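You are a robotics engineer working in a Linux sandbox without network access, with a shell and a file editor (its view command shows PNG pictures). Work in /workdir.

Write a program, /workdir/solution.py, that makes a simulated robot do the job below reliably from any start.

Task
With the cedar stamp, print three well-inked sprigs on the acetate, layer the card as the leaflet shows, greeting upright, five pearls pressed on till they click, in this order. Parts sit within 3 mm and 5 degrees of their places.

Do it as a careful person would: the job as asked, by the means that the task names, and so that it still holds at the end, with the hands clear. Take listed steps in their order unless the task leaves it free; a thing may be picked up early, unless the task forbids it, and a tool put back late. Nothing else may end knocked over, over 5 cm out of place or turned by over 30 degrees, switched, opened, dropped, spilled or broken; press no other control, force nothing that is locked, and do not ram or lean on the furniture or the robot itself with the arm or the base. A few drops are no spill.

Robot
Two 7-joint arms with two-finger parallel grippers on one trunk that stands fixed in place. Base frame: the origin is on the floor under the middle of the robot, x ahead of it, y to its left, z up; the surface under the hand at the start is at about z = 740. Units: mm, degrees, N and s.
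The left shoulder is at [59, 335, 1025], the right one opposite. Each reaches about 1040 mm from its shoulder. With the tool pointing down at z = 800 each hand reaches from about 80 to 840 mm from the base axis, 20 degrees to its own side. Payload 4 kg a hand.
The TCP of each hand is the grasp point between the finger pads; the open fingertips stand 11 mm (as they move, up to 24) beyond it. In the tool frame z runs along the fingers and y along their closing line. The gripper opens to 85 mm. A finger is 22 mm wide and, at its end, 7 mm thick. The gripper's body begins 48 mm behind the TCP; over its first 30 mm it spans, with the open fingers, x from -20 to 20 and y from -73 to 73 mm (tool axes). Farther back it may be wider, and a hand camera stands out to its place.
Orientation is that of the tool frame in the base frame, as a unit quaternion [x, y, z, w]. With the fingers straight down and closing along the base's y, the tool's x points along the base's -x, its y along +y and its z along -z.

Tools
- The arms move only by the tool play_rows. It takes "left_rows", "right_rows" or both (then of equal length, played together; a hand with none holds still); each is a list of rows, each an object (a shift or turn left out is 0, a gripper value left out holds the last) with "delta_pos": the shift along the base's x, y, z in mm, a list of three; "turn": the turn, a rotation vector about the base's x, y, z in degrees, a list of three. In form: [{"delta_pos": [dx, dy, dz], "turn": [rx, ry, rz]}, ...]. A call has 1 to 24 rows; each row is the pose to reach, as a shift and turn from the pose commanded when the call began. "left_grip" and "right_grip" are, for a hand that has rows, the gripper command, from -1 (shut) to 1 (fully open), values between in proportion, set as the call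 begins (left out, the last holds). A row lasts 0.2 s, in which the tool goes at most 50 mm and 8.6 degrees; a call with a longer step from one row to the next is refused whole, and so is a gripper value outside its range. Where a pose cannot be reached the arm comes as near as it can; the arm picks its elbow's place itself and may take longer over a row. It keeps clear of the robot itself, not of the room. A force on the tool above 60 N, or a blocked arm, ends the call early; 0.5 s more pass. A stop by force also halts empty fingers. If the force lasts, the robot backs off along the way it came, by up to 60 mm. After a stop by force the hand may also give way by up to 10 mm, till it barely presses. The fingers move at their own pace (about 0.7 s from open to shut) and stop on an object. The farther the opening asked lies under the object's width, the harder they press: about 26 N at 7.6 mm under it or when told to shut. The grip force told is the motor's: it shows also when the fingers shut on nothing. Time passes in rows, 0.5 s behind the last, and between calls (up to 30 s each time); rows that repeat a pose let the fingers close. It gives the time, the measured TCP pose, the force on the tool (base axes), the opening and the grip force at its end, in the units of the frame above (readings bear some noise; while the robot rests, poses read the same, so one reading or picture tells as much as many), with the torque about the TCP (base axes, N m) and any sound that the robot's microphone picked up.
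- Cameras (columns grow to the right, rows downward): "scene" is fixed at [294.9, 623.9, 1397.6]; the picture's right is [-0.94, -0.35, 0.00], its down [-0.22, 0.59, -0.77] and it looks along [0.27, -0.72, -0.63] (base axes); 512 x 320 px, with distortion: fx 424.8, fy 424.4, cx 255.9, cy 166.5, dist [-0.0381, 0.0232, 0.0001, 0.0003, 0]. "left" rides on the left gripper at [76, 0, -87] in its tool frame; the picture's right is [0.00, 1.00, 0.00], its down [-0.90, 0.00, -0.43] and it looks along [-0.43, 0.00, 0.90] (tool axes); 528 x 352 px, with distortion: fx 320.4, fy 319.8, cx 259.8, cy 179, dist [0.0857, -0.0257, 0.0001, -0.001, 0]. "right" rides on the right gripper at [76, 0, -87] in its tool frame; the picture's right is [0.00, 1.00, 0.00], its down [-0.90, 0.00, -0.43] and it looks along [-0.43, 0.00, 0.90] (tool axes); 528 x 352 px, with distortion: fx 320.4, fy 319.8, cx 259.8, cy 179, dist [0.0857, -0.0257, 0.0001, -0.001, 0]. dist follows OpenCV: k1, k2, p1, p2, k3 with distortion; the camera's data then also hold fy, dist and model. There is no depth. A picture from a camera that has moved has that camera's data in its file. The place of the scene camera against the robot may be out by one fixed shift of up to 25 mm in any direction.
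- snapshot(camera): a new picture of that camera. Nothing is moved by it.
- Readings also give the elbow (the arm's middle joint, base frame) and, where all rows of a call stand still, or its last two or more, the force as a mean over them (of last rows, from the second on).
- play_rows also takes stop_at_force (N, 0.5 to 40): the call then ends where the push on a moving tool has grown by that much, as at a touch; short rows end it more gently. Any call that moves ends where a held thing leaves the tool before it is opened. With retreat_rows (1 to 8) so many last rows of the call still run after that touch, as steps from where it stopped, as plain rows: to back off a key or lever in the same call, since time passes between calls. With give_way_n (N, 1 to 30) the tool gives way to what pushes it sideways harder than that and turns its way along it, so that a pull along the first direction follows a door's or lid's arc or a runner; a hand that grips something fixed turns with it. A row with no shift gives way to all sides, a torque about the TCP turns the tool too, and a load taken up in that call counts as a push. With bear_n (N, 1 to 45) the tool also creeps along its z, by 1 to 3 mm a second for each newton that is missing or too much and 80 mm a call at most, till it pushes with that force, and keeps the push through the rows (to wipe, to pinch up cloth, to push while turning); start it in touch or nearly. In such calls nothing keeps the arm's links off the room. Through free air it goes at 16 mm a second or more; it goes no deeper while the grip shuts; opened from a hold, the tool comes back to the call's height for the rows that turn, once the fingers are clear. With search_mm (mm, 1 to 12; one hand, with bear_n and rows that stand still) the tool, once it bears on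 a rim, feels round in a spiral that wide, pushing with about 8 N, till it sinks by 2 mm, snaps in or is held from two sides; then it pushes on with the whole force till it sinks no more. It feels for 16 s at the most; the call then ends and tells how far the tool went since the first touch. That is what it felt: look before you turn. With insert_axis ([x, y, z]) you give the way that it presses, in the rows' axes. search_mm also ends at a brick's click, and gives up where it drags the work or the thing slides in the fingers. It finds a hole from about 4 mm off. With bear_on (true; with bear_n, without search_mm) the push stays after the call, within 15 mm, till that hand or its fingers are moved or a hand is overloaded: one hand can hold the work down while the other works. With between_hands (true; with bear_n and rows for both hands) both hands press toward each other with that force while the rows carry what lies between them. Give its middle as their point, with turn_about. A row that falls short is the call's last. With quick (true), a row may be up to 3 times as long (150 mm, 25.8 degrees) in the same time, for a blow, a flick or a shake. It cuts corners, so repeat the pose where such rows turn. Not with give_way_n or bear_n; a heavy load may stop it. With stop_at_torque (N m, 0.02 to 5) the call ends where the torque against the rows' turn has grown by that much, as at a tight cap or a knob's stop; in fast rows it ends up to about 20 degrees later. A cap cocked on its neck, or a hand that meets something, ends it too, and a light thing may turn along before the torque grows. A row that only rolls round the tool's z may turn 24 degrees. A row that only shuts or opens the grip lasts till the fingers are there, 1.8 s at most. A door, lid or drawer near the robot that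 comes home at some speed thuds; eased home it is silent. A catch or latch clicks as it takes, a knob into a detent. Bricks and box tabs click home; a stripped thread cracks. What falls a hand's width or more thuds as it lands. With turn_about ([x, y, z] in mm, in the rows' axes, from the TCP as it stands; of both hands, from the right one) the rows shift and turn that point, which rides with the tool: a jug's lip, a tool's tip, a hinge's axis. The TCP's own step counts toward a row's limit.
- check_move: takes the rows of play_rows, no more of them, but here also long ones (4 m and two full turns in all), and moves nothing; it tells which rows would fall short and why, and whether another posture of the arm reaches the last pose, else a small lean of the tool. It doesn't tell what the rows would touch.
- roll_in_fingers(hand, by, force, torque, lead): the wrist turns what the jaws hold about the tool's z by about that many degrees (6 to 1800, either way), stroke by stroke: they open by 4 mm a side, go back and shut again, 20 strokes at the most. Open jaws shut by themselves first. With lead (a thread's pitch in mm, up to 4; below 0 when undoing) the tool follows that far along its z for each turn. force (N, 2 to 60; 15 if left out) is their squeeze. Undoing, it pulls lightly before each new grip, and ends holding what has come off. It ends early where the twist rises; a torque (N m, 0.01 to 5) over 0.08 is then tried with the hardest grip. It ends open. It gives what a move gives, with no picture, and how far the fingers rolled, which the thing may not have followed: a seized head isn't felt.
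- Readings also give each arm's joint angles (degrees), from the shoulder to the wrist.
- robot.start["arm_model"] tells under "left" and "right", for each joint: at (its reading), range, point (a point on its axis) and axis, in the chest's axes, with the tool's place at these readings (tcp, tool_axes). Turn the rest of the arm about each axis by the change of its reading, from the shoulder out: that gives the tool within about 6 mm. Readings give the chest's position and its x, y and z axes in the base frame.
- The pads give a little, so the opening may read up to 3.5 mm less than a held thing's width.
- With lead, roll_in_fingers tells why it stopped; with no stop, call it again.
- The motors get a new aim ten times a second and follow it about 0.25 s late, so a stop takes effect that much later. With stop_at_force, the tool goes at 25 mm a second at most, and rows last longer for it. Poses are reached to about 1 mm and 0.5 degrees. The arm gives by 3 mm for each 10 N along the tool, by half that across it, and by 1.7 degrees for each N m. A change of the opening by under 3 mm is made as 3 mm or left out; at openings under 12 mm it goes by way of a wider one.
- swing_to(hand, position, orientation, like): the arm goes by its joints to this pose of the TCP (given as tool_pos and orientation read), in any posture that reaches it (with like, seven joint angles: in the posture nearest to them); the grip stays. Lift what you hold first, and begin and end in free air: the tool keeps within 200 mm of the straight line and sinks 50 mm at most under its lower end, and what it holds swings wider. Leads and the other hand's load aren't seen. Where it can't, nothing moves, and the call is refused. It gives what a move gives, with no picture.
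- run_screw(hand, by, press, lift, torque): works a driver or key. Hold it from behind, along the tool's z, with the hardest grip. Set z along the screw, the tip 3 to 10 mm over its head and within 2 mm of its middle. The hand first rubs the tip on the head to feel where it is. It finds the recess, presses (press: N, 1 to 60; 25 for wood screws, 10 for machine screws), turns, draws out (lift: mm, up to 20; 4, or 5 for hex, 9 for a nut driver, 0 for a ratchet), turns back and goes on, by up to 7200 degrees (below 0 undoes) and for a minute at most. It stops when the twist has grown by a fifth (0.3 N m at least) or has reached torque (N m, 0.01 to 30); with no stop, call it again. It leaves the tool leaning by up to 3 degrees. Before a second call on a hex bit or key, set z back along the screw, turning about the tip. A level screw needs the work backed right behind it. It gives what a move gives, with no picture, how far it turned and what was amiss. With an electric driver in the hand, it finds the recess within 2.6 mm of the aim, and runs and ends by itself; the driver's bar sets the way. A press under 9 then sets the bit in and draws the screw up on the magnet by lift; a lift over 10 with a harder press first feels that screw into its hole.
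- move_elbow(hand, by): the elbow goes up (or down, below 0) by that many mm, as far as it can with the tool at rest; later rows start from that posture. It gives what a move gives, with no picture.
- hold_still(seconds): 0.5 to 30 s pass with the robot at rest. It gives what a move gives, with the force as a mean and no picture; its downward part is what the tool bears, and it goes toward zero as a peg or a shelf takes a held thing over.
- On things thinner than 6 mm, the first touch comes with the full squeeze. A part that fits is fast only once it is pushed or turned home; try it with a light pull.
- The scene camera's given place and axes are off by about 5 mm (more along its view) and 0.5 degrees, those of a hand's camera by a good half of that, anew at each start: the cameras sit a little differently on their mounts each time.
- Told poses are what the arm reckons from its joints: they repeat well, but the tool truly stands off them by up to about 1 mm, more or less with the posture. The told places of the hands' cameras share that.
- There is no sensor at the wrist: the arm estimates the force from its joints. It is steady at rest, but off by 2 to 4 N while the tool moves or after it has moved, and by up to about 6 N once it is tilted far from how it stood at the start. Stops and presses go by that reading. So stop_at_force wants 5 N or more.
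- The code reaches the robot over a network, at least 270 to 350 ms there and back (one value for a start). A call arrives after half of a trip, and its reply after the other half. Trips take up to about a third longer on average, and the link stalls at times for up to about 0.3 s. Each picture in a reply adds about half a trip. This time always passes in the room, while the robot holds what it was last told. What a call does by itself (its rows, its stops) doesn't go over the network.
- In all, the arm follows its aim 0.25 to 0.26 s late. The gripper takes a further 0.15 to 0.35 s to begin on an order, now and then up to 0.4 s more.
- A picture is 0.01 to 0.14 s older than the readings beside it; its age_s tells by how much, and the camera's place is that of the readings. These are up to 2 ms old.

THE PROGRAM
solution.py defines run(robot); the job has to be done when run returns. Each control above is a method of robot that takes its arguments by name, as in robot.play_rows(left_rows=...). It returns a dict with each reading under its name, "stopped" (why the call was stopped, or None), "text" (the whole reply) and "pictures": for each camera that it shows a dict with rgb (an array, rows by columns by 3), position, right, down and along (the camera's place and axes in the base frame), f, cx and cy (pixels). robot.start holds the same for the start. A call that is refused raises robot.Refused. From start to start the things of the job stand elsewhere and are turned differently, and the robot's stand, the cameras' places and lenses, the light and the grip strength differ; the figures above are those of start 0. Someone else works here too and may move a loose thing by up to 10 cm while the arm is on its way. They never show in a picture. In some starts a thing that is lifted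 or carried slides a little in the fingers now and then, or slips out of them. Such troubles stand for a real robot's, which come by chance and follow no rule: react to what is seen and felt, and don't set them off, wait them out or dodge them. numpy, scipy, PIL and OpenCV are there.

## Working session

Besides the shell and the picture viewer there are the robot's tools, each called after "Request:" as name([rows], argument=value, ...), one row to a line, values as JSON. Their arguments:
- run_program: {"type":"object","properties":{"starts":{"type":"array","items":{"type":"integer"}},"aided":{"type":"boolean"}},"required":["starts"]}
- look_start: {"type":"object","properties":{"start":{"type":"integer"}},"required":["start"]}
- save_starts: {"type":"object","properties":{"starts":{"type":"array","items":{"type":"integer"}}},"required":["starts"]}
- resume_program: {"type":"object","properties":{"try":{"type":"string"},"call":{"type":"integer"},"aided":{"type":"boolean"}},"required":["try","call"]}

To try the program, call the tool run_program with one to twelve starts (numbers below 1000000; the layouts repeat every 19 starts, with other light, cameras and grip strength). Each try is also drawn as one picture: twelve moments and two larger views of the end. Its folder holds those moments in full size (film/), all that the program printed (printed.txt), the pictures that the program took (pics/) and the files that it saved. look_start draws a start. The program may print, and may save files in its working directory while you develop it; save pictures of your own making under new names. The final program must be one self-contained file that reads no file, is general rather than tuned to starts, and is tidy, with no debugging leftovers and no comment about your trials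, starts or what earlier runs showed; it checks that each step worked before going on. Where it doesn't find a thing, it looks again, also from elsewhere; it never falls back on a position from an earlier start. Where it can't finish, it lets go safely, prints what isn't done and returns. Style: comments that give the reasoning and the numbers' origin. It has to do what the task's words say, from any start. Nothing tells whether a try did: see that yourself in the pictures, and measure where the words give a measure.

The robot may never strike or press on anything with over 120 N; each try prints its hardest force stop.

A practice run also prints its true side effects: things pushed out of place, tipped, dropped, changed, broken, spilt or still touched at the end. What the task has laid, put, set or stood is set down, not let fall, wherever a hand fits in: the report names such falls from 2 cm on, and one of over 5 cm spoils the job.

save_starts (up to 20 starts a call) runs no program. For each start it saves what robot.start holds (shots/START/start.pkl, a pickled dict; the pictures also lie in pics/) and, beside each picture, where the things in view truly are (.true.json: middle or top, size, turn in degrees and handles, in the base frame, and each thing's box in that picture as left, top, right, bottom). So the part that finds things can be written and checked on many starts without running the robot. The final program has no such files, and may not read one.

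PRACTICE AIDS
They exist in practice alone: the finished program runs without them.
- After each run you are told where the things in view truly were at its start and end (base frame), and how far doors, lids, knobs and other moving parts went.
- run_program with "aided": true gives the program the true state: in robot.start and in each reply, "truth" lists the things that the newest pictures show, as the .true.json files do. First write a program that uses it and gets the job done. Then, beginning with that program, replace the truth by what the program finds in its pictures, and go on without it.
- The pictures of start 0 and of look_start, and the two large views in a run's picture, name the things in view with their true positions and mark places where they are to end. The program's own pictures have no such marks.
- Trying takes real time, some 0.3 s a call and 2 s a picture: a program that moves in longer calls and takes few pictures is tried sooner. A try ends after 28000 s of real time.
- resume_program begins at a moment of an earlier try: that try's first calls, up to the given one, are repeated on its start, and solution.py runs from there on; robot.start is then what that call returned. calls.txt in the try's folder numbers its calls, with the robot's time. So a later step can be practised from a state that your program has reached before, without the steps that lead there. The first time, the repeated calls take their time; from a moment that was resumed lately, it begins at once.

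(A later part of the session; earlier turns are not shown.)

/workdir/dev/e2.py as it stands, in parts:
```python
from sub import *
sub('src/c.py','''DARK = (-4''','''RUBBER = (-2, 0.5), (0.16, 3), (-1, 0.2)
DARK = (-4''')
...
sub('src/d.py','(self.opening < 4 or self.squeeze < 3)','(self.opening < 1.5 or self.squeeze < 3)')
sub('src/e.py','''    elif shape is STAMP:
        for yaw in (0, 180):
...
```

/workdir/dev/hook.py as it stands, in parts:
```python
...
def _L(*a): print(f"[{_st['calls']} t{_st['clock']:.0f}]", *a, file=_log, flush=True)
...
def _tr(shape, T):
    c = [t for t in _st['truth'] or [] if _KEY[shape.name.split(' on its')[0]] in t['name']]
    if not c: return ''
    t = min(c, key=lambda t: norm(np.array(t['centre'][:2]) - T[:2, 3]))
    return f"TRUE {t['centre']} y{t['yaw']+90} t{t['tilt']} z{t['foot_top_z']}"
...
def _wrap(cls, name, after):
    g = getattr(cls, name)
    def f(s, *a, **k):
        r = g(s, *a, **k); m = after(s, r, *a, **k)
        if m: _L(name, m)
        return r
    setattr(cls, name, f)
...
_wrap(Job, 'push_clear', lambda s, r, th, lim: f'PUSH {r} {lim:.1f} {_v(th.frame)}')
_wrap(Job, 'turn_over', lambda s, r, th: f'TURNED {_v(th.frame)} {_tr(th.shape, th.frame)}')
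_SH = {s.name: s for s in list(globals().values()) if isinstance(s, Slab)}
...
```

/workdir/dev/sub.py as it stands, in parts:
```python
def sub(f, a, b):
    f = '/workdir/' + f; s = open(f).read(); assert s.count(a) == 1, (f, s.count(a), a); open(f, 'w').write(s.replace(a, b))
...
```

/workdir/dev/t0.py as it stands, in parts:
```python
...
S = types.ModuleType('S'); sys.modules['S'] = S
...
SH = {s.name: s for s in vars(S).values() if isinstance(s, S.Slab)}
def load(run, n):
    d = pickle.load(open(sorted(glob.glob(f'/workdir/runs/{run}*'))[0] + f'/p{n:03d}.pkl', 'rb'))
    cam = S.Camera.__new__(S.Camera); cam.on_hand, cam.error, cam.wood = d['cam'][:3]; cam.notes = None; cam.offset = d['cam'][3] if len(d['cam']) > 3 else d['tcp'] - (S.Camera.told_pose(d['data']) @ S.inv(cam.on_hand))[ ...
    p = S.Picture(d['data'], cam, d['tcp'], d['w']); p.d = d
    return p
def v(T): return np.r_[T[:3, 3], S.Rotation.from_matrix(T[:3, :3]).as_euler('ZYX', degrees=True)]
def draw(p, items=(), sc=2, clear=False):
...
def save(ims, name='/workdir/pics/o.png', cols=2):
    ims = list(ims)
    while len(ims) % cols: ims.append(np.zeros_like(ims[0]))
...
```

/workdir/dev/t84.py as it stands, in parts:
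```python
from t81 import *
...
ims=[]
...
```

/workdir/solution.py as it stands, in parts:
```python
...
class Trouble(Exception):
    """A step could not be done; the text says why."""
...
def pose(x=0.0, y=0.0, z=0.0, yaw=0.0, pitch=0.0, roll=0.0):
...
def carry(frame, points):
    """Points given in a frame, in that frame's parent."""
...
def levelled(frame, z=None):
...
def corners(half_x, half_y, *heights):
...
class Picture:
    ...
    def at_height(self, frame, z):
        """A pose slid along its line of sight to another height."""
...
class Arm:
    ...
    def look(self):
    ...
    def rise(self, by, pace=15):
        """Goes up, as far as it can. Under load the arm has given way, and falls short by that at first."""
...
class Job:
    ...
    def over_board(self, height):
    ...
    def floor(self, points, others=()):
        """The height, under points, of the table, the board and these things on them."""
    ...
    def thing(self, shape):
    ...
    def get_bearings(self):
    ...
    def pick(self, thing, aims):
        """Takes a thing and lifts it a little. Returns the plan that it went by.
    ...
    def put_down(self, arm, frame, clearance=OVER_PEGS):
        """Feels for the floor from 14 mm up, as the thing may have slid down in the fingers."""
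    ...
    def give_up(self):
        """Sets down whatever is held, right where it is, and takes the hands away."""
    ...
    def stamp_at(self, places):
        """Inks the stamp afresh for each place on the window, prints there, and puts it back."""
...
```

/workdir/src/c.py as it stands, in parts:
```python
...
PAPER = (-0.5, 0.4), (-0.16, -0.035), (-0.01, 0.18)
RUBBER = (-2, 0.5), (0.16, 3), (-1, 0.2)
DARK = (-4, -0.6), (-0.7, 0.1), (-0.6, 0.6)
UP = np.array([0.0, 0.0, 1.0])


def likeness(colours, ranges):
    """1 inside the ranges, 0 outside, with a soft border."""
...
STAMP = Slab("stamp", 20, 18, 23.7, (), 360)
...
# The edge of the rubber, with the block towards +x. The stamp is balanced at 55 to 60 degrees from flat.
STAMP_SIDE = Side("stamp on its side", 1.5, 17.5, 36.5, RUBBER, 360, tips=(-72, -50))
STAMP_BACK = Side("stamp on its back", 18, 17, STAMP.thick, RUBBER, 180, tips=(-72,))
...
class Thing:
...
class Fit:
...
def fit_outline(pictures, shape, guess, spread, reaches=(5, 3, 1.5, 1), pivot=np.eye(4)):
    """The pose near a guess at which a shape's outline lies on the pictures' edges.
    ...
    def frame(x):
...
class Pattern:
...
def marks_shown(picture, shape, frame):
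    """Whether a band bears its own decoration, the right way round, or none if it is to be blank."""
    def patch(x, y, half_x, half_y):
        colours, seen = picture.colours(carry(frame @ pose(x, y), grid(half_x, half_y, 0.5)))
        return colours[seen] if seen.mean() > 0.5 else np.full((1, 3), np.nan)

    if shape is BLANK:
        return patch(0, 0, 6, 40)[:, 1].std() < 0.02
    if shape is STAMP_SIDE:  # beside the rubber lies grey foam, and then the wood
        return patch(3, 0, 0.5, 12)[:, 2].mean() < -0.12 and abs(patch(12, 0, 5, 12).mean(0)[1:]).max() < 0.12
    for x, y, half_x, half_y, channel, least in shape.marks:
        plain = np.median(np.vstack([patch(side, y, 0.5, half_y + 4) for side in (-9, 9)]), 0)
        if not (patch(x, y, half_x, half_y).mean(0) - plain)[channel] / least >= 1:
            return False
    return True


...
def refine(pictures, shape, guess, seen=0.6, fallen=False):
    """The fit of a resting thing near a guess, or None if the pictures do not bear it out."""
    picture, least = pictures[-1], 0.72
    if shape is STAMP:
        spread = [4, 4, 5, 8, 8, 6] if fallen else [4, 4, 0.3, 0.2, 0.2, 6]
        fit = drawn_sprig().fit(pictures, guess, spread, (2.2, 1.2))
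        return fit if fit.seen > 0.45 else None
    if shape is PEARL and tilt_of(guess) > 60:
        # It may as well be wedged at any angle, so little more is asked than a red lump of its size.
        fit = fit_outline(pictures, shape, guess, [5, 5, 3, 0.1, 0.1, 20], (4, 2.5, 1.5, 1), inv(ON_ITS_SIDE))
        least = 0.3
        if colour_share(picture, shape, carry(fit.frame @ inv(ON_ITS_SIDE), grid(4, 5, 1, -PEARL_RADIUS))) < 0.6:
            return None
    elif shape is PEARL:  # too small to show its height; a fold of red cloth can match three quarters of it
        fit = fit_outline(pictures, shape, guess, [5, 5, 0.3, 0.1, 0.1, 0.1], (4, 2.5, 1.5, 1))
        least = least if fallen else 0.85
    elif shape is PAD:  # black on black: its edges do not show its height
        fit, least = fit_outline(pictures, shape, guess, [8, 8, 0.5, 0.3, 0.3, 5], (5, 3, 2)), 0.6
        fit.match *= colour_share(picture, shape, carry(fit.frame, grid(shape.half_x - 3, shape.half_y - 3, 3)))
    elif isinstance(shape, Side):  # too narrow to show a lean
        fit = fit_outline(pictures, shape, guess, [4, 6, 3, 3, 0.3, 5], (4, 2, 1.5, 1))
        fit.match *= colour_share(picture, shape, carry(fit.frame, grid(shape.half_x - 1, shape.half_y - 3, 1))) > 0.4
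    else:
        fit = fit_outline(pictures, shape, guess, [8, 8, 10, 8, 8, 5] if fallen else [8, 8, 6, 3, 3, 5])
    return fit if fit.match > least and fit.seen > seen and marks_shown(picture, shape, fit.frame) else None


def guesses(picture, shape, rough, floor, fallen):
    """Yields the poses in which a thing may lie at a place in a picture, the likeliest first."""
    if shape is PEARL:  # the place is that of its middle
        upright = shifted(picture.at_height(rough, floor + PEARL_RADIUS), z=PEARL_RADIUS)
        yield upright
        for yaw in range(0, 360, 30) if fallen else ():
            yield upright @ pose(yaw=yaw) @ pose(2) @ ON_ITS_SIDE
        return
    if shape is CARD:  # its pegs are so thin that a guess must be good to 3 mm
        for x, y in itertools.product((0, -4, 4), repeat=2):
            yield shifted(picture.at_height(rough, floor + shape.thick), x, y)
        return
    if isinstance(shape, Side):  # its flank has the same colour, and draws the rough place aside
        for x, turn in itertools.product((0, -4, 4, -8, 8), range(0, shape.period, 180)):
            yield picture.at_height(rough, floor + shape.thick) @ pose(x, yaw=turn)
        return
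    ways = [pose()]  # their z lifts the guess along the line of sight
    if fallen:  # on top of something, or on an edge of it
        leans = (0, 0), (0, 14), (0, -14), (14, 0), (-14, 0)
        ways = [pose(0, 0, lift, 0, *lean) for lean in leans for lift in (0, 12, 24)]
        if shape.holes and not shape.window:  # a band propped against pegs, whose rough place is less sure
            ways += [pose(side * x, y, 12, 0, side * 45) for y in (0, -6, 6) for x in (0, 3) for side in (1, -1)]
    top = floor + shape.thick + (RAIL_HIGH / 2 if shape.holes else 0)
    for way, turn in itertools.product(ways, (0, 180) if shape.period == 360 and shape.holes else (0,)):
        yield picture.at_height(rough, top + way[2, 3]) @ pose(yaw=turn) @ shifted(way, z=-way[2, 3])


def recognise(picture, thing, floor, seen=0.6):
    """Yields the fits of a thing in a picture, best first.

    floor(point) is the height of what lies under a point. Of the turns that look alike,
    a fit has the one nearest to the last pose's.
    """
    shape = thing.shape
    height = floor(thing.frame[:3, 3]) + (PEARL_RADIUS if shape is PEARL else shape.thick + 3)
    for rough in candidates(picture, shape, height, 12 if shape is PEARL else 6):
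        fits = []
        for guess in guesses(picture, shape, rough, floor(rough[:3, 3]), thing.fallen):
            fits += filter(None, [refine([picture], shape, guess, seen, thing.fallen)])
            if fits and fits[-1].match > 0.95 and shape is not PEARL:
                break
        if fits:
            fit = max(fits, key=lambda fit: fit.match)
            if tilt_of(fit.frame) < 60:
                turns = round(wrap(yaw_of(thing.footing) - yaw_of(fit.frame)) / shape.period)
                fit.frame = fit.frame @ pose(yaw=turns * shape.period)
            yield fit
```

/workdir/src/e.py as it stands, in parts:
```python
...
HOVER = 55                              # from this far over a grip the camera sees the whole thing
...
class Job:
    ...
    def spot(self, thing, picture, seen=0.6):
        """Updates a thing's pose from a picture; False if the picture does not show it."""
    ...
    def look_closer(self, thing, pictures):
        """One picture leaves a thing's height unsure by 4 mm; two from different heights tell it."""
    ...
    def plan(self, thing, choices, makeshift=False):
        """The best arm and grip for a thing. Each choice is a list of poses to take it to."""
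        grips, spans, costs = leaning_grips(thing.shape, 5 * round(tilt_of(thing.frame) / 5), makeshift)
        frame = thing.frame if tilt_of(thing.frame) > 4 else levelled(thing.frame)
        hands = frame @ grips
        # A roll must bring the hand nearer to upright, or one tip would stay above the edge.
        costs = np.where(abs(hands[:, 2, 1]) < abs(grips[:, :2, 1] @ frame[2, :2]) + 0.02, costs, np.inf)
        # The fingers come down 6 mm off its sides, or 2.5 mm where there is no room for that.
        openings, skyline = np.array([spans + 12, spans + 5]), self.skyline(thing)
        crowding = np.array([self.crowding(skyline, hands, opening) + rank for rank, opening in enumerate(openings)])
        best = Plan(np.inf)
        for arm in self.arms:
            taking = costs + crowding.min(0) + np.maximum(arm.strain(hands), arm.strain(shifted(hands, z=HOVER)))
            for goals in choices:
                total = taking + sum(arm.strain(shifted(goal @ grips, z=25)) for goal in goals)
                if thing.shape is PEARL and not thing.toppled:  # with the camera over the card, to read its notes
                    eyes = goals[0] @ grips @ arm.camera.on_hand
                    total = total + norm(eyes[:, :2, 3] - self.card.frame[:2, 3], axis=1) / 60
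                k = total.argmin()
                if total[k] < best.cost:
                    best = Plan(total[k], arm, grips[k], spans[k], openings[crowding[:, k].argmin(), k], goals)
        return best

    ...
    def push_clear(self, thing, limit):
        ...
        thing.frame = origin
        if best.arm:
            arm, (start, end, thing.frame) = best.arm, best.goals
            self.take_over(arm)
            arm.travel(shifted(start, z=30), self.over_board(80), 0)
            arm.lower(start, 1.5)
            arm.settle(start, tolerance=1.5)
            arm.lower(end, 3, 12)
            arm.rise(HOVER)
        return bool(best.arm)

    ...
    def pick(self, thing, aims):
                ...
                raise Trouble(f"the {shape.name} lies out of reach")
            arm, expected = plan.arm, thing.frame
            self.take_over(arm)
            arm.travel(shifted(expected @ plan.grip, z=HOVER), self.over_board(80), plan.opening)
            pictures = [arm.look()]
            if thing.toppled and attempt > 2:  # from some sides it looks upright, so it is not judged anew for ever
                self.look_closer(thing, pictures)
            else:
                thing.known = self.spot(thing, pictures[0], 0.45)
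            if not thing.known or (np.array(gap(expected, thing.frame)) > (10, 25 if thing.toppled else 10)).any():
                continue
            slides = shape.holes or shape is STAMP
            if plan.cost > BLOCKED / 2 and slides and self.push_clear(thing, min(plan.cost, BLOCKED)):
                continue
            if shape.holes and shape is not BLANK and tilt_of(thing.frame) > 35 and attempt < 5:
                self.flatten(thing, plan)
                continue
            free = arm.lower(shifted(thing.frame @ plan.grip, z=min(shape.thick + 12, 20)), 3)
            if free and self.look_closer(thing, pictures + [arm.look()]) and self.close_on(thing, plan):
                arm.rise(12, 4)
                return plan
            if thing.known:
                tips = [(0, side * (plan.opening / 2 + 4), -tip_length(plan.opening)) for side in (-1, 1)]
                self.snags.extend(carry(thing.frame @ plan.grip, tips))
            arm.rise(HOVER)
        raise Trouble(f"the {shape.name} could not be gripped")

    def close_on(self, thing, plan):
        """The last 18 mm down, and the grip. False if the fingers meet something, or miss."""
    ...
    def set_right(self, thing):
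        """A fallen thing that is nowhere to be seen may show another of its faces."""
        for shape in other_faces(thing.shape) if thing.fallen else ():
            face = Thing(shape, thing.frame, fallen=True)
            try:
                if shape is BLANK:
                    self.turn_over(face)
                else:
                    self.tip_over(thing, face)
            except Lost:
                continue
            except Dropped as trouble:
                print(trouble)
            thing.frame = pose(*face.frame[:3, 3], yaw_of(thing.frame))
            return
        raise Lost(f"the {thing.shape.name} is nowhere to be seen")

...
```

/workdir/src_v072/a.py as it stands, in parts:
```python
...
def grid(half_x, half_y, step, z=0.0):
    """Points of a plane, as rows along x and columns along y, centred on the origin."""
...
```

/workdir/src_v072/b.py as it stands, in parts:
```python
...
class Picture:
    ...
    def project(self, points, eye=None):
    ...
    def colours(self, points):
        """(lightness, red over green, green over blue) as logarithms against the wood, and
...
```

```bash
cd /workdir/dev; cat > e3.py <<'E'
from sub import *
sub('src/c.py','''RUBBER = (-2, 0.5), (0.16, 3), (-1, 0.2)
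DARK = (-4, -0.6), (-0.7, 0.1), (-0.6, 0.6)
''','''DARK = (-4, -0.6), (-0.7, 0.1), (-0.6, 0.6)
RUBBER = (-2, 0.5), (0.16, 3), (-1, 0.2)  # this and the next two are the stamp's layers
FOAM = (-1.2, 0.3), (-0.2, 0.17), (-0.6, -0.09)
BLOCK = (-0.8, 0.7), (-0.08, 0.18), (-0.09, 0.3)
''')
sub('src/c.py','''        return patch(3, 0, 0.5, 12)[:, 2].mean() < -0.12 and abs(patch(12, 0, 5, 12).mean(0)[1:]).max() < 0.12
''','''        return all(likeness(patch(x, 0, half, 12), colour).mean() > 0.5
                   for x, half, colour in ((2.4, 0.5, FOAM), (12, 5, BLOCK)))
''')
sub('src/c.py','"stamp on its side", 1.5,','"stamp on its side", 1.3,')
sub('src/c.py','''        for x, turn in itertools.product((0, -4, 4, -8, 8), range(0, shape.period, 180)):
            yield picture.at_height(rough, floor + shape.thick) @ pose(x, yaw=turn)
''','''        for x, y, turn in itertools.product((0, -5, 5), (0, -5, 5), range(0, shape.period, 180)):
            yield picture.at_height(rough, floor + shape.thick) @ pose(x, y, 0, turn)
''')
E
python e3.py; python t84.py | grep -v cands | cut -c1-90
cat > x_side.py <<'E'

_wrap(Job, 'tip_over', lambda s, r, th, side: f'TIPPED {side.shape.name} {_tr(th.shape, side.frame)}')
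_wrap(Job, 'turn_over', lambda s, r, th: 'TURNED2') if False else None
def _rest(place, rot, pts):
    return levelled(place) @ pose(z=-carry(rot, pts)[:, 2].min()) @ rot
def _run(robot):
    J = Job(robot); J.get_bearings(); stamp = J.thing(STAMP)
    spots = [(50, 335), (60, 290), (-45, 292), (30, 360), (-80, 200), (100, 340)]
    for k, (x, y) in enumerate([spots[i] for i in _rng.permutation(6)[:4]]):
        at = carry(J.board, (x, y, 0)); z = float(J.floor(at)) + (x == -80); yaw = _rng.uniform(0, 360)
        rots = [pose(pitch=72), pose(pitch=-72)] if _rng.random() < .5 else [pose(roll=72), pose(roll=-72)]
        pts = corners(20, 18, 0, -18)
        try:
            plan = J.pick(stamp, lambda: [[[_rest(pose(*at[:2], z, yaw + d), r, pts)] for r in rots for d in (-20, 0, 20)]])
        except Trouble as t:
            _L('STAGE FAILED', t); continue
        J.put_down(plan.arm, plan.goals[0]); stamp.frame = pose(*at[:2], 770); stamp.known, stamp.fallen = False, True
        _L('STAGED', k, x, y, yaw)
        if k == 1:
            side = Thing(STAMP_SIDE, stamp.frame, fallen=True); at = stamp.home[:3, 3]
            plan = J.pick(side, lambda: [[[_rest(pose(*at[:2], J.over_board(0), d), pose(pitch=48), [(22.4, 0, -36.5)])] for d in range(0, 360, 30)]])
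            J.put_down(plan.arm, plan.goals[0]); stamp.frame = pose(*at[:2], 770); _L('STAGED BACK')
        try:
            J.stamp_at([]); _L('RECOVERED', _tr(STAMP, stamp.frame))
        except Trouble as t:
            _L('NOT RECOVERED', t); J.give_up(); return
E
cd ..; sed -i "s/_wrap(Job, 'turn_over', lambda s, r, th: f'TURNED {_v(th.frame)} {_tr(th.shape, th.frame)}')/&/" dev/hook.py; ./build.sh dev; cat dev/x_side.py >> solution.py
```

```text
    [614.47 253.66 775.44  -3.22  -0.    -1.8 ] 1.0 1.0 [array([-0.56,  0.35, -0.13], dtyp
    [614.47 253.61 775.56  -3.25   0.04  -1.86] 1.0 1.0 [array([-0.56,  0.35, -0.13], dtyp
    [614.13 245.73 776.44  -2.48  -0.     0.05] 0.9166666666666666 1.0 [array([-0.6 ,  0.3
   t 4.373623847961426
   t 5.380316972732544
    [614.22 244.06 775.93  -2.9    0.    -2.45] 0.9722222222222222 1.0 [array([-0.63,  0.2
    [614.23 243.36 776.63  -2.8    0.    -2.36] 0.9444444444444444 1.0 [array([-0.63,  0.2
    [614.51 249.41 775.53  -3.52   0.04  -1.86] 0.9722222222222222 1.0 [array([-0.63,  0.2
    [613.82 229.63 777.48  -1.11  -0.07   4.1 ] 0.75 1.0 [array([-0.77,  0.27, -0.11], dty
   t 3.603273868560791
    [612.54 255.3  775.03  -3.53   0.01   2.01] 1.0 1.0 [array([-0.52,  0.34, -0.15], dtyp
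    [612.54 255.18 775.14  -3.55   0.01   1.59] 0.9722222222222222 1.0 [array([-0.52,  0.3
    [612.87 260.24 777.94  -3.8   -0.01  -1.42] 0.9722222222222222 1.0 [array([-0.54,  0.3
   t 3.2073423862457275
    [612.42 259.78 776.17  -2.7   -0.01   2.32] 0.9722222222222222 1.0 [array([-0.42,  0.2
    [612.43 260.11 776.61  -2.72  -0.01   2.49] 0.9722222222222222 1.0 [array([-0.42,  0.2
   t 3.9986493587493896
   t 5.310949325561523
    [ 695.88 -109.28  776.     -1.92   -0.01   -0.81] 0.9736842105263158 1.0 [array([-0.52
    [696.83 -78.1  775.59  -1.49   0.    -0.16] 0.7894736842105263 1.0 [array([-0.54, -0.4
    [ 695.34 -136.95  775.38   -1.41    0.01    0.52] 0.8421052631578947 1.0 [array([-0.51
   t 2.6880478858947754
    [ 696.13 -122.91  776.09   -1.71    0.01   -0.26] 0.8857142857142857 0.921052631578947
    [696.95 -95.5  775.93  -1.72   0.01  -0.31] 0.9642857142857143 0.7368421052631579 [arr
   t 1.9160518646240234
    [ 699.2  -105.08  775.41   -1.52    0.01   -0.4 ] 0.88 0.6578947368421053 [array([-0.5
   t 1.9013433456420898
    [ 699.01 -117.98  775.7    -1.37   -0.      0.33] 0.9868421052631579 1.0 [array([-0.64
    [ 698.36 -147.09  775.46   -1.37    0.      0.15] 0.7763157894736842 1.0 [array([-0.59
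    [699.82 -92.27 775.16  -1.54   0.01  -0.34] 0.7763157894736842 1.0 [array([-0.75, -0.5
   t 2.0747947692871094
   t 0.23634696006774902
1939 solution.py
```

Request:
run_program(starts=[3,7], aided=true)

```text
start 3: the program ran to its end; ended at 342 s after 151 calls; force stops 0; side effects: none; picture: runs/073_start3/film.png
truly, at the start (base frame, mm): cedar stamp middle [670.0, 315.0, 758.0], turned -90.0 degrees; framed acetate window middle [540.0, 260.0, 750.0], turned -90.0 degrees; red ribbon band middle [660.0, -140.0, 757.0], turned -90.0 degrees; green spacer band middle [738.0, -140.0, 757.0], turned -90.0 degrees; gold card frame middle [540.0, -140.0, 757.0], turned -90.0 degrees; cream greeting band middle [495.0, 60.0, 757.0], turned -90.0 degrees; white holly band middle [742.0, 60.0, 761.0], turned -90.0 degrees; large red pearl middle [740.0, 190.0, 754.0], turned -90.0 degrees; large red pearl middle [675.0, 190.0, 754.0], turned -90.0 degrees; large red pearl middle [740.0, 248.0, 754.0], turned -90.0 degrees; large red pearl middle [675.0, 248.0, 754.0], turned -90.0 degrees; large red pearl middle [740.0, 306.0, 754.0], turned -90.0 degrees; green ink pad middle [565.0, 440.0, 748.0], turned -90.0 degrees; music paper card back middle [620.0, 60.0, 764.0], turned -90.0 degrees; card project board middle [620.0, 60.0, 755.0], turned -90.0 degrees; red napkin middle [564.0, -395.0, 757.0], its own corners [[630.0, -298.0, 745.0], [587.0, -364.0, 740.0], [487.0, -490.0, 741.0], [609.0, -383.0, 778.0]], 28% lying open
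truly, at the end (base frame, mm): cedar stamp middle [670.0, 314.0, 758.0], turned -89.0 degrees; framed acetate window middle [540.0, 260.0, 750.0], turned -90.0 degrees; red ribbon band middle [660.0, -140.0, 757.0], turned -90.0 degrees; green spacer band middle [738.0, -140.0, 757.0], turned -90.0 degrees; gold card frame middle [540.0, -140.0, 757.0], turned -90.0 degrees; cream greeting band middle [495.0, 60.0, 757.0], turned -90.0 degrees; white holly band middle [742.0, 60.0, 761.0], turned -90.0 degrees; large red pearl middle [740.0, 190.0, 754.0], turned -90.0 degrees; large red pearl middle [675.0, 190.0, 754.0], turned -90.0 degrees; large red pearl middle [740.0, 248.0, 754.0], turned -90.0 degrees; large red pearl middle [675.0, 248.0, 754.0], turned -90.0 degrees; large red pearl middle [740.0, 306.0, 754.0], turned -90.0 degrees; green ink pad middle [565.0, 440.0, 748.0], turned -90.0 degrees; red napkin middle [564.0, -395.0, 757.0], its own corners [[630.0, -298.0, 745.0], [587.0, -364.0, 740.0], [487.0, -490.0, 741.0], [609.0, -383.0, 778.0]], 28% lying open; music paper card back middle [620.0, 60.0, 764.0], turned -90.0 degrees; card project board middle [620.0, 60.0, 755.0], turned -90.0 degrees

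start 7: the program ran to its end; ended at 456 s after 179 calls; force stops 0; side effects: none; picture: runs/073_start7/film.png
truly, at the start (base frame, mm): cedar stamp middle [670.0, 165.0, 758.0], turned -90.0 degrees; framed acetate window middle [540.0, 110.0, 750.0], turned -90.0 degrees; red ribbon band middle [660.0, -290.0, 757.0], turned -90.0 degrees; green spacer band middle [738.0, -290.0, 757.0], turned -90.0 degrees; gold card frame middle [540.0, -290.0, 757.0], turned -90.0 degrees; cream greeting band middle [495.0, -90.0, 757.0], turned -90.0 degrees; white holly band middle [742.0, -90.0, 761.0], turned -90.0 degrees; large red pearl middle [740.0, 40.0, 754.0], turned -90.0 degrees; large red pearl middle [675.0, 40.0, 754.0], turned -90.0 degrees; large red pearl middle [740.0, 98.0, 754.0], turned -90.0 degrees; large red pearl middle [675.0, 98.0, 754.0], turned -90.0 degrees; large red pearl middle [740.0, 156.0, 754.0], turned -90.0 degrees; green ink pad middle [565.0, 290.0, 748.0], turned -90.0 degrees; music paper card back middle [620.0, -90.0, 764.0], turned -90.0 degrees; card project board middle [620.0, -90.0, 755.0], turned -90.0 degrees; red napkin middle [564.0, -545.0, 757.0], its own corners [[629.0, -448.0, 745.0], [587.0, -514.0, 740.0], [487.0, -640.0, 741.0], [609.0, -533.0, 778.0]], 28% lying open
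truly, at the end (base frame, mm): cedar stamp middle [679.0, 196.0, 764.0], turned -11.0 degrees; framed acetate window middle [540.0, 110.0, 750.0], turned -90.0 degrees; red ribbon band middle [660.0, -290.0, 757.0], turned -90.0 degrees; green spacer band middle [738.0, -290.0, 757.0], turned -90.0 degrees; gold card frame middle [540.0, -290.0, 757.0], turned -90.0 degrees; cream greeting band middle [495.0, -90.0, 757.0], turned -90.0 degrees; white holly band middle [742.0, -90.0, 761.0], turned -90.0 degrees; large red pearl middle [740.0, 40.0, 754.0], turned -90.0 degrees; large red pearl middle [675.0, 40.0, 754.0], turned -90.0 degrees; large red pearl middle [740.0, 98.0, 754.0], turned -90.0 degrees; large red pearl middle [675.0, 98.0, 754.0], turned -90.0 degrees; large red pearl middle [740.0, 156.0, 754.0], turned -90.0 degrees; red napkin middle [564.0, -545.0, 757.0], its own corners [[629.0, -448.0, 745.0], [587.0, -514.0, 740.0], [487.0, -640.0, 741.0], [609.0, -533.0, 778.0]], 28% lying open; green ink pad middle [565.0, 290.0, 748.0], turned -90.0 degrees; folded cream t-shirt middle [773.0, -543.0, 771.0], turned -89.0 degrees; folded cream t-shirt middle [766.0, -538.0, 750.0], turned -91.0 degrees
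```

```bash
cd /workdir; for s in 3 7; do echo == $s; grep -v '  \. \| look [0-9]' runs/073_start$s/dev.log | sed -n '/get_bearings/,$p' | cut -c1-230; done
```

```text
== 3
[39 t98] get_bearings [] unknown
[39 t98] STAGE FAILED the stamp lies out of reach
[39 t98] STAGE FAILED the stamp lies out of reach
[39 t98] STAGE FAILED the stamp lies out of reach
[42 t112] spot stamp True [669.63 313.39 769.69 -88.81   0.01   0.01] m1.00 s1.00 TRUE [670.0, 315.0, 758.0] y0.0 t0 z[746.0, 770.0]
[44 t116] look_closer stamp True [669.86 313.18 769.71 -88.81   0.     0.  ] m1.00 s1.00 TRUE [670.0, 315.0, 758.0] y0.0 t0 z[746.0, 770.0]
[47 t123] close_on => True
[48 t124] pick stamp left cost 3.7 open 48.0 hold [  3.22   0.15 -14.58  -0.15  20.04  -0.15] sq 43.6 goal [ 718.65  399.98  764.58 -176.11   72.      0.  ]
[54 t138] put_down PUT DOWN [ 718.65  399.98  764.58 -176.11   72.      0.  ]
[54 t138] STAGED 3 100 340 203.88556068539944
[122 t277] spot stamp on its side True [ 732.23  398.57  777.   -175.6     0.01    0.51] m0.00 s1.00 TRUE [721.0, 400.0, 760.0] y-85.0 t90 z[740.0, 780.0]
[122 t277] search SEARCHED stamp on its side
[124 t282] spot stamp on its side True [ 732.06  398.77  776.77 -175.      0.01    0.3 ] m0.92 s1.00 TRUE [721.0, 400.0, 760.0] y-85.0 t90 z[740.0, 780.0]
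[126 t286] look_closer stamp on its side True [ 732.23  398.57  778.38 -175.      0.      0.  ] m0.93 s1.00 TRUE [721.0, 400.0, 760.0] y-85.0 t90 z[740.0, 780.0]
[128 t292] close_on => True
[129 t293] pick stamp on its side left cost 3.7 open 49.0 hold [-15.42  -0.27 -14.04  -0.38 -20.3    0.1 ] sq 43.6 goal [669.86 313.18 770.47  31.19 -50.    -0.  ]
[135 t308] put_down PUT DOWN [669.86 313.18 770.47  31.19 -50.    -0.  ]
[135 t308] tip_over TIPPED stamp on its side TRUE [678.0, 318.0, 758.0] y121.0 t0 z[746.0, 770.0]
[137 t311] spot stamp True [677.96 318.39 769.84  32.4    1.78   0.95] m1.00 s1.00 TRUE [678.0, 318.0, 758.0] y121.0 t0 z[746.0, 770.0]
[137 t311] search SEARCHED stamp
[139 t316] spot stamp True [677.9  318.06 770.14  32.13  -1.23   0.55] m1.00 s1.00 TRUE [678.0, 318.0, 758.0] y121.0 t0 z[746.0, 770.0]
[141 t320] look_closer stamp True [678.02 318.16 770.39  32.1    0.     0.  ] m1.00 s1.00 TRUE [678.0, 318.0, 758.0] y121.0 t0 z[746.0, 770.0]
[144 t327] close_on => True
[145 t328] pick stamp left cost 0.0 open 48.0 hold [  0.46   0.71 -11.71 179.94   0.11   0.03] sq 43.4 goal [669.86 313.18 769.71 -88.81   0.     0.  ]
[151 t342] put_down PUT DOWN [669.86 313.18 769.71 -88.81   0.     0.  ]
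[151 t342] RECOVERED TRUE [670.0, 314.0, 758.0] y1.0 t0 z[746.0, 770.0]
[151 t342] END cpu 42.167210307
== 7
[38 t86] get_bearings [] unknown
[40 t99] spot stamp True [670.56 164.97 768.83 -88.76   0.01   0.02] m1.00 s1.00 TRUE [670.0, 165.0, 758.0] y0.0 t0 z[746.0, 770.0]
[42 t103] look_closer stamp True [671.08 164.87 768.89 -88.58   0.     0.  ] m1.00 s1.00 TRUE [670.0, 165.0, 758.0] y0.0 t0 z[746.0, 770.0]
[45 t111] close_on => True
[46 t112] pick stamp left cost 5.5 open 52.0 hold [  2.95   0.25 -14.93 -90.32  -0.04 -20.03] sq 28.5 goal [678.65 200.33 767.88 -11.1    0.   -72.  ]
[52 t127] put_down PUT DOWN [678.65 200.33 767.88 -11.1    0.   -72.  ]
[52 t127] STAGED 0 60 290 8.899860755972044
[101 t223] spot stamp on its side True [675.79 183.3  783.03  80.39   0.04   0.59] m0.81 s1.00 TRUE [679.0, 196.0, 764.0] y79.0 t90 z[746.0, 782.0]
[101 t223] search SEARCHED stamp on its side
[104 t231] spot stamp on its side False [675.79 183.3  783.03  80.39   0.04   0.59] m0.39 s1.00 TRUE [679.0, 196.0, 764.0] y79.0 t90 z[746.0, 782.0]
[107 t241] spot stamp on its side True [676.48 183.58 782.52  78.94   0.04  -1.04] m0.78 s1.00 TRUE [679.0, 196.0, 764.0] y79.0 t90 z[746.0, 782.0]
[107 t241] search SEARCHED stamp on its side
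[110 t249] spot stamp on its side False [676.48 183.58 782.52  78.94   0.04  -1.04] m0.00 s1.00 TRUE [679.0, 196.0, 764.0] y79.0 t90 z[746.0, 782.0]
[113 t258] spot stamp on its side True [675.49 183.5  782.52  78.37   0.09  -1.61] m0.00 s1.00 TRUE [679.0, 196.0, 764.0] y79.0 t90 z[746.0, 782.0]
[113 t258] search SEARCHED stamp on its side
[116 t266] spot stamp on its side False [675.49 183.5  782.52  78.37   0.09  -1.61] m0.97 s1.00 TRUE [679.0, 196.0, 764.0] y79.0 t90 z[746.0, 782.0]
[119 t276] spot stamp on its side True [676.89 184.19 780.44  80.16   0.04   0.95] m0.64 s1.00 TRUE [679.0, 196.0, 764.0] y79.0 t90 z[746.0, 782.0]
[119 t276] search SEARCHED stamp on its side
[122 t284] spot stamp on its side False [676.89 184.19 780.44  80.16   0.04   0.95] m0.64 s1.00 TRUE [679.0, 196.0, 764.0] y79.0 t90 z[746.0, 782.0]
[128 t300] spot stamp on its side True [672.99 186.1  781.63  79.48   0.    -0.29] m0.97 s1.00 TRUE [679.0, 196.0, 764.0] y79.0 t90 z[746.0, 782.0]
[128 t300] search SEARCHED stamp on its side
[131 t308] spot stamp on its side False [672.99 186.1  781.63  79.48   0.    -0.29] m0.36 s1.00 TRUE [679.0, 196.0, 764.0] y79.0 t90 z[746.0, 782.0]
[137 t326] spot stamp on its side True [676.58 183.48 782.32  80.02   0.04   0.87] m0.78 s1.00 TRUE [679.0, 196.0, 764.0] y79.0 t90 z[746.0, 782.0]
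[137 t326] search SEARCHED stamp on its side
[140 t334] spot stamp on its side False [676.58 183.48 782.32  80.02   0.04   0.87] m0.36 s1.00 TRUE [679.0, 196.0, 764.0] y79.0 t90 z[746.0, 782.0]
[143 t345] spot stamp on its side True [676.35 183.39 782.43  79.81  -0.    -0.23] m0.81 s1.00 TRUE [679.0, 196.0, 764.0] y79.0 t90 z[746.0, 782.0]
[143 t345] search SEARCHED stamp on its side
[146 t353] spot stamp on its side False [676.35 183.39 782.43  79.81  -0.    -0.23] m0.42 s1.00 TRUE [679.0, 196.0, 764.0] y79.0 t90 z[746.0, 782.0]
[149 t364] spot stamp on its side True [677.2  184.32 780.75  80.08   0.04   1.07] m0.83 s1.00 TRUE [679.0, 196.0, 764.0] y79.0 t90 z[746.0, 782.0]
[149 t364] search SEARCHED stamp on its side
[152 t372] spot stamp on its side False [677.2  184.32 780.75  80.08   0.04   1.07] m0.97 s1.00 TRUE [679.0, 196.0, 764.0] y79.0 t90 z[746.0, 782.0]
[156 t385] spot stamp on its side True [672.24 184.93 781.03  80.52   0.03   0.75] m0.72 s1.00 TRUE [679.0, 196.0, 764.0] y79.0 t90 z[746.0, 782.0]
[156 t385] search SEARCHED stamp on its side
[159 t392] spot stamp on its side False [672.24 184.93 781.03  80.52   0.03   0.75] m0.39 s1.00 TRUE [679.0, 196.0, 764.0] y79.0 t90 z[746.0, 782.0]
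[162 t402] spot stamp on its side True [676.85 183.78 781.68  78.76   0.05  -1.34] m0.00 s1.00 TRUE [679.0, 196.0, 764.0] y79.0 t90 z[746.0, 782.0]
[162 t402] search SEARCHED stamp on its side
[165 t410] spot stamp on its side False [676.85 183.78 781.68  78.76   0.05  -1.34] m0.53 s1.00 TRUE [679.0, 196.0, 764.0] y79.0 t90 z[746.0, 782.0]
[168 t420] spot stamp on its side True [677.63 183.64 781.6   79.95   0.01   0.14] m0.75 s1.00 TRUE [679.0, 196.0, 764.0] y79.0 t90 z[746.0, 782.0]
[168 t420] search SEARCHED stamp on its side
[171 t428] spot stamp on its side False [677.63 183.64 781.6   79.95   0.01   0.14] m0.47 s1.00 TRUE [679.0, 196.0, 764.0] y79.0 t90 z[746.0, 782.0]
[174 t438] spot stamp on its side True [675.66 183.11 783.52  79.51   0.    -0.13] m0.72 s1.00 TRUE [679.0, 196.0, 764.0] y79.0 t90 z[746.0, 782.0]
[174 t438] search SEARCHED stamp on its side
[177 t446] spot stamp on its side False [675.66 183.11 783.52  79.51   0.    -0.13] m0.44 s1.00 TRUE [679.0, 196.0, 764.0] y79.0 t90 z[746.0, 782.0]
[177 t446] NOT RECOVERED the stamp on its side could not be gripped
[179 t456] END cpu 78.620370225
```

```bash
cd /workdir; grep ' look [0-9]' runs/073_start7/dev.log | sed -n '32,40p'; cd dev; cat > t86.py <<'E'
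from t0 import *
run=sys.argv[1]; ns=[int(a) for a in sys.argv[2].split(',')]; T=S.pose(*[float(a) for a in sys.argv[3].split(',')]); sh=SH[sys.argv[4]] if len(sys.argv)>4 else S.STAMP_SIDE
ims=[]
for n in ns:
    p=load(run,n); c=np.round(p.project(T[:3,3][None])[0]).astype(int); print(n,v(p.hand),c)
    f=S.fit_outline([p],sh,T,[4,6,3,3,.3,5],(4,2,1.5,1)); print('  ',v(f.frame),f.match,f.seen,S.marks_shown(p,sh,f.frame), bool(S.refine([p],sh,T,0.45,True)))
    if sh is S.STAMP_SIDE: print(np.array([p.colours(S.carry(f.frame@S.pose(x),S.grid(.2,12,.5)))[0].mean((0,1)) for x in (-3,-2,-1,0,1,2,3,4,5,6,8,12,16)]).T)
    im=draw(p,[(sh,f.frame,(0,255,255))],3); im=np.pad(im,((300,300),(300,300),(0,0))); ims.append(im[c[1]*3+50:c[1]*3+550,c[0]*3+50:c[0]*3+550])
save(ims,cols=3)
E
python t86.py 073_start7 34,35,36 676.5,183.5,782,79
```

```text
[95 t206] look 32 right
[99 t218] look 33 left
[101 t223] look 34 left
[104 t231] look 35 left
[107 t241] look 36 left
[110 t249] look 37 left
[113 t258] look 38 left
[116 t266] look 39 left
[119 t276] look 40 left
34 [620.08 130.74 924.64  90.29  -0.05   0.1 ] [194 196]
   [675.77 183.11 783.33  79.35   0.01  -1.  ] 0.8611111111111112 1.0 True True
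[[-0.94 -0.9  -0.7  -0.54 -0.45 -0.39 -0.4  -0.47 -0.43 -0.25 -0.13 -0.22 -0.16]
 [ 0.58  0.6   0.53  0.42  0.27  0.09 -0.    0.01  0.06  0.07  0.07  0.08  0.08]
 [-0.01 -0.02 -0.07 -0.12 -0.17 -0.2  -0.18 -0.09  0.03  0.09  0.12  0.15  0.12]]
35 [679.64 203.75 844.9  -99.47 -20.26  -0.47] [266 176]
   [677.66 187.6  782.05  79.28  -0.05   0.14] 1.0 1.0 False False
[[ 0.14  0.14  0.12 -0.08 -0.33 -0.34 -0.1   0.06  0.08  0.08  0.04 -0.05 -0.07]
 [-0.01 -0.01  0.02  0.15  0.34  0.3   0.1   0.03  0.02  0.02  0.03  0.05  0.09]
 [-0.02 -0.02 -0.03 -0.04 -0.06 -0.1  -0.08 -0.03  0.    0.01  0.02  0.03  0.13]]
36 [620.24 130.47 924.66  90.23   0.    -0.23] [195 197]
   [676.48 183.52 782.59  79.3    0.01  -0.51] 0.8888888888888888 1.0 True True
[[-0.91 -0.87 -0.69 -0.54 -0.44 -0.37 -0.38 -0.46 -0.43 -0.24 -0.12 -0.2  -0.15]
 [ 0.57  0.58  0.53  0.43  0.28  0.1   0.    0.01  0.06  0.07  0.07  0.08  0.09]
 [-0.01 -0.02 -0.06 -0.12 -0.17 -0.2  -0.19 -0.1   0.02  0.08  0.13  0.15  0.12]]
```

View /workdir/pics/o.png

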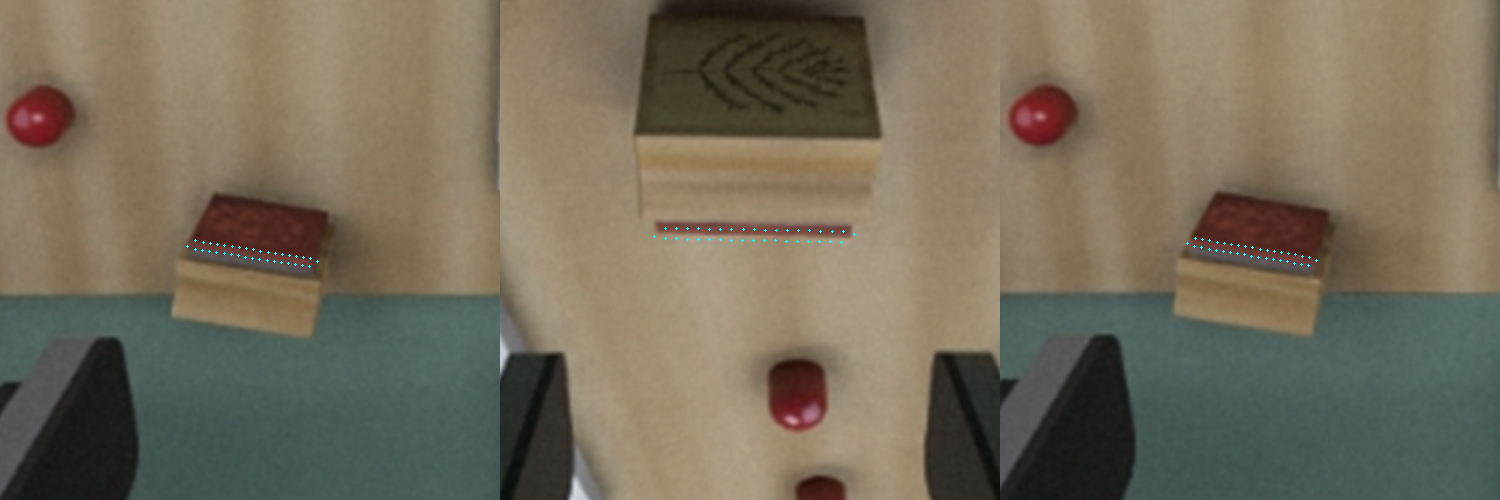

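```bash
cd /workdir/dev; cat > e4.py <<'E'
from sub import *
sub('src/e.py','''        shape = thing.shape
        for attempt in range(12):
''','''        shape = thing.shape
        trusted = isinstance(shape, Side)  # a side is hidden from some grips; there the grip is its check
        for attempt in range(12):
''')
sub('src/e.py','thing.known = self.spot(thing, pictures[0], 0.45)\n','thing.known = self.spot(thing, pictures[0], 0.45) or trusted\n')
sub('src/e.py','if free and self.look_closer(thing, pictures + [arm.look()]) and self.close_on(thing, plan):\n                arm.rise(12, 4)\n                return plan\n',
 'if free and (self.look_closer(thing, pictures + [arm.look()]) or trusted) and self.close_on(thing, plan):\n                arm.rise(12, 4)\n                return plan\n')
sub('src/e.py','''            arm.rise(HOVER)
        raise Trouble(f"the {shape.name} could not be gripped")''','''            thing.known &= not trusted
            arm.rise(HOVER)
        raise Trouble(f"the {shape.name} could not be gripped")''')
sub('src/c.py','''        fit = fit_outline(pictures, shape, guess, [4, 6, 3, 3, 0.3, 5], (4, 2, 1.5, 1))
''','''        fit, least = fit_outline(pictures, shape, guess, [4, 6, 3, 3, 0.3, 5], (4, 2, 1.5, 1)), 0.65
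''')
sub('src/e.py','''        openings, skyline = np.array([spans + 12, spans + 5]), self.skyline(thing)
''','''        # The stamp's length is less sure when it lies on its side.
        openings, skyline = np.array([spans + 12, spans + 5]) + 7 * (thing.shape is STAMP_SIDE), self.skyline(thing)
''')
sub('dev/x_side.py','''        try:
            plan = J.pick(stamp, lambda: [[[_rest(pose(*at[:2], z, yaw + d), r, pts)] for r in rots for d in (-20, 0, 20)]])''','''        for _ in range(30):
            yaw = _rng.uniform(0, 360)
            if J.plan(stamp, [[_rest(pose(*at[:2], z, yaw + d), r, pts)] for r in rots for d in (-10, 0, 10)]).cost < 12: break
        try:
            plan = J.pick(stamp, lambda: [[[_rest(pose(*at[:2], z, yaw + d), r, pts)] for r in rots for d in (-20, 0, 20)]])''')
E
python e4.py; cd ..; ./build.sh dev; cat dev/x_side.py >> solution.py
```

```text
1942 solution.py
```

Request:
run_program(starts=[7,10], aided=true)

```text
start 7: the program ran to its end; ended at 618 s after 260 calls; force stops 0; side effects: none; picture: runs/074_start7/film.png
truly, at the start (base frame, mm): cedar stamp middle [670.0, 165.0, 758.0], turned -90.0 degrees; framed acetate window middle [540.0, 110.0, 750.0], turned -90.0 degrees; red ribbon band middle [660.0, -290.0, 757.0], turned -90.0 degrees; green spacer band middle [738.0, -290.0, 757.0], turned -90.0 degrees; gold card frame middle [540.0, -290.0, 757.0], turned -90.0 degrees; cream greeting band middle [495.0, -90.0, 757.0], turned -90.0 degrees; white holly band middle [742.0, -90.0, 761.0], turned -90.0 degrees; large red pearl middle [740.0, 40.0, 754.0], turned -90.0 degrees; large red pearl middle [675.0, 40.0, 754.0], turned -90.0 degrees; large red pearl middle [740.0, 98.0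, 754.0], turned -90.0 degrees; large red pearl middle [675.0, 98.0, 754.0], turned -90.0 degrees; large red pearl middle [740.0, 156.0, 754.0], turned -90.0 degrees; green ink pad middle [565.0, 290.0, 748.0], turned -90.0 degrees; music paper card back middle [620.0, -90.0, 764.0], turned -90.0 degrees; card project board middle [620.0, -90.0, 755.0], turned -90.0 degrees; red napkin middle [564.0, -545.0, 757.0], its own corners [[629.0, -448.0, 745.0], [587.0, -514.0, 740.0], [487.0, -640.0, 741.0], [609.0, -533.0, 778.0]], 28% lying open
truly, at the end (base frame, mm): cedar stamp middle [671.0, 172.0, 758.0], turned 0.0 degrees; framed acetate window middle [540.0, 110.0, 750.0], turned -90.0 degrees; red ribbon band middle [660.0, -290.0, 757.0], turned -90.0 degrees; gold card frame middle [540.0, -290.0, 757.0], turned -90.0 degrees; white holly band middle [742.0, -90.0, 761.0], turned -90.0 degrees; large red pearl middle [740.0, 40.0, 754.0], turned -90.0 degrees; large red pearl middle [675.0, 40.0, 754.0], turned -90.0 degrees; large red pearl middle [740.0, 98.0, 754.0], turned -90.0 degrees; large red pearl middle [675.0, 98.0, 754.0], turned -90.0 degrees; large red pearl middle [740.0, 156.0, 754.0], turned -90.0 degrees; red napkin middle [564.0, -545.0, 757.0], its own corners [[629.0, -448.0, 745.0], [587.0, -514.0, 740.0], [487.0, -640.0, 741.0], [609.0, -533.0, 778.0]], 28% lying open; green ink pad middle [565.0, 290.0, 748.0], turned -90.0 degrees; folded cream t-shirt middle [773.0, -543.0, 771.0], turned -89.0 degrees; folded cream t-shirt middle [766.0, -538.0, 750.0], turned -91.0 degrees; card project board middle [620.0, -90.0, 755.0], turned -90.0 degrees

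start 10: the program ran to its end; ended at 1288 s after 580 calls; force stops 0; side effects: none; picture: runs/074_start10/film.png
truly, at the start (base frame, mm): cedar stamp middle [670.0, 215.0, 758.0], turned -90.0 degrees; framed acetate window middle [540.0, 160.0, 750.0], turned -90.0 degrees; red ribbon band middle [660.0, -240.0, 757.0], turned -90.0 degrees; green spacer band middle [738.0, -240.0, 757.0], turned -90.0 degrees; gold card frame middle [540.0, -240.0, 757.0], turned -90.0 degrees; cream greeting band middle [495.0, -40.0, 757.0], turned -90.0 degrees; white holly band middle [742.0, -40.0, 761.0], turned -90.0 degrees; large red pearl middle [740.0, 90.0, 754.0], turned -90.0 degrees; large red pearl middle [675.0, 90.0, 754.0], turned -90.0 degrees; large red pearl middle [740.0, 148.0, 754.0], turned -90.0 degrees; large red pearl middle [675.0, 148.0, 754.0], turned -90.0 degrees; large red pearl middle [740.0, 206.0, 754.0], turned -90.0 degrees; green ink pad middle [565.0, 340.0, 748.0], turned -90.0 degrees; music paper card back middle [620.0, -40.0, 764.0], turned -90.0 degrees; card project board middle [620.0, -40.0, 755.0], turned -90.0 degrees; red napkin middle [564.0, -495.0, 757.0], its own corners [[629.0, -398.0, 745.0], [587.0, -464.0, 740.0], [487.0, -590.0, 741.0], [609.0, -483.0, 778.0]], 28% lying open
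truly, at the end (base frame, mm): cedar stamp middle [671.0, 211.0, 758.0], turned -89.0 degrees; framed acetate window middle [540.0, 160.0, 750.0], turned -90.0 degrees; red ribbon band middle [660.0, -240.0, 757.0], turned -90.0 degrees; green spacer band middle [738.0, -240.0, 757.0], turned -90.0 degrees; gold card frame middle [540.0, -240.0, 757.0], turned -90.0 degrees; cream greeting band middle [495.0, -40.0, 757.0], turned -90.0 degrees; white holly band middle [742.0, -40.0, 761.0], turned -90.0 degrees; large red pearl middle [740.0, 90.0, 754.0], turned -90.0 degrees; large red pearl middle [675.0, 90.0, 754.0], turned -90.0 degrees; large red pearl middle [740.0, 148.0, 754.0], turned -90.0 degrees; large red pearl middle [675.0, 148.0, 754.0], turned -90.0 degrees; large red pearl middle [740.0, 206.0, 754.0], turned -90.0 degrees; green ink pad middle [565.0, 340.0, 748.0], turned -90.0 degrees; music paper card back middle [620.0, -40.0, 764.0], turned -90.0 degrees; card project board middle [620.0, -40.0, 755.0], turned -90.0 degrees; red napkin middle [564.0, -495.0, 757.0], its own corners [[629.0, -398.0, 745.0], [587.0, -464.0, 740.0], [487.0, -590.0, 741.0], [609.0, -483.0, 778.0]], 28% lying open
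```

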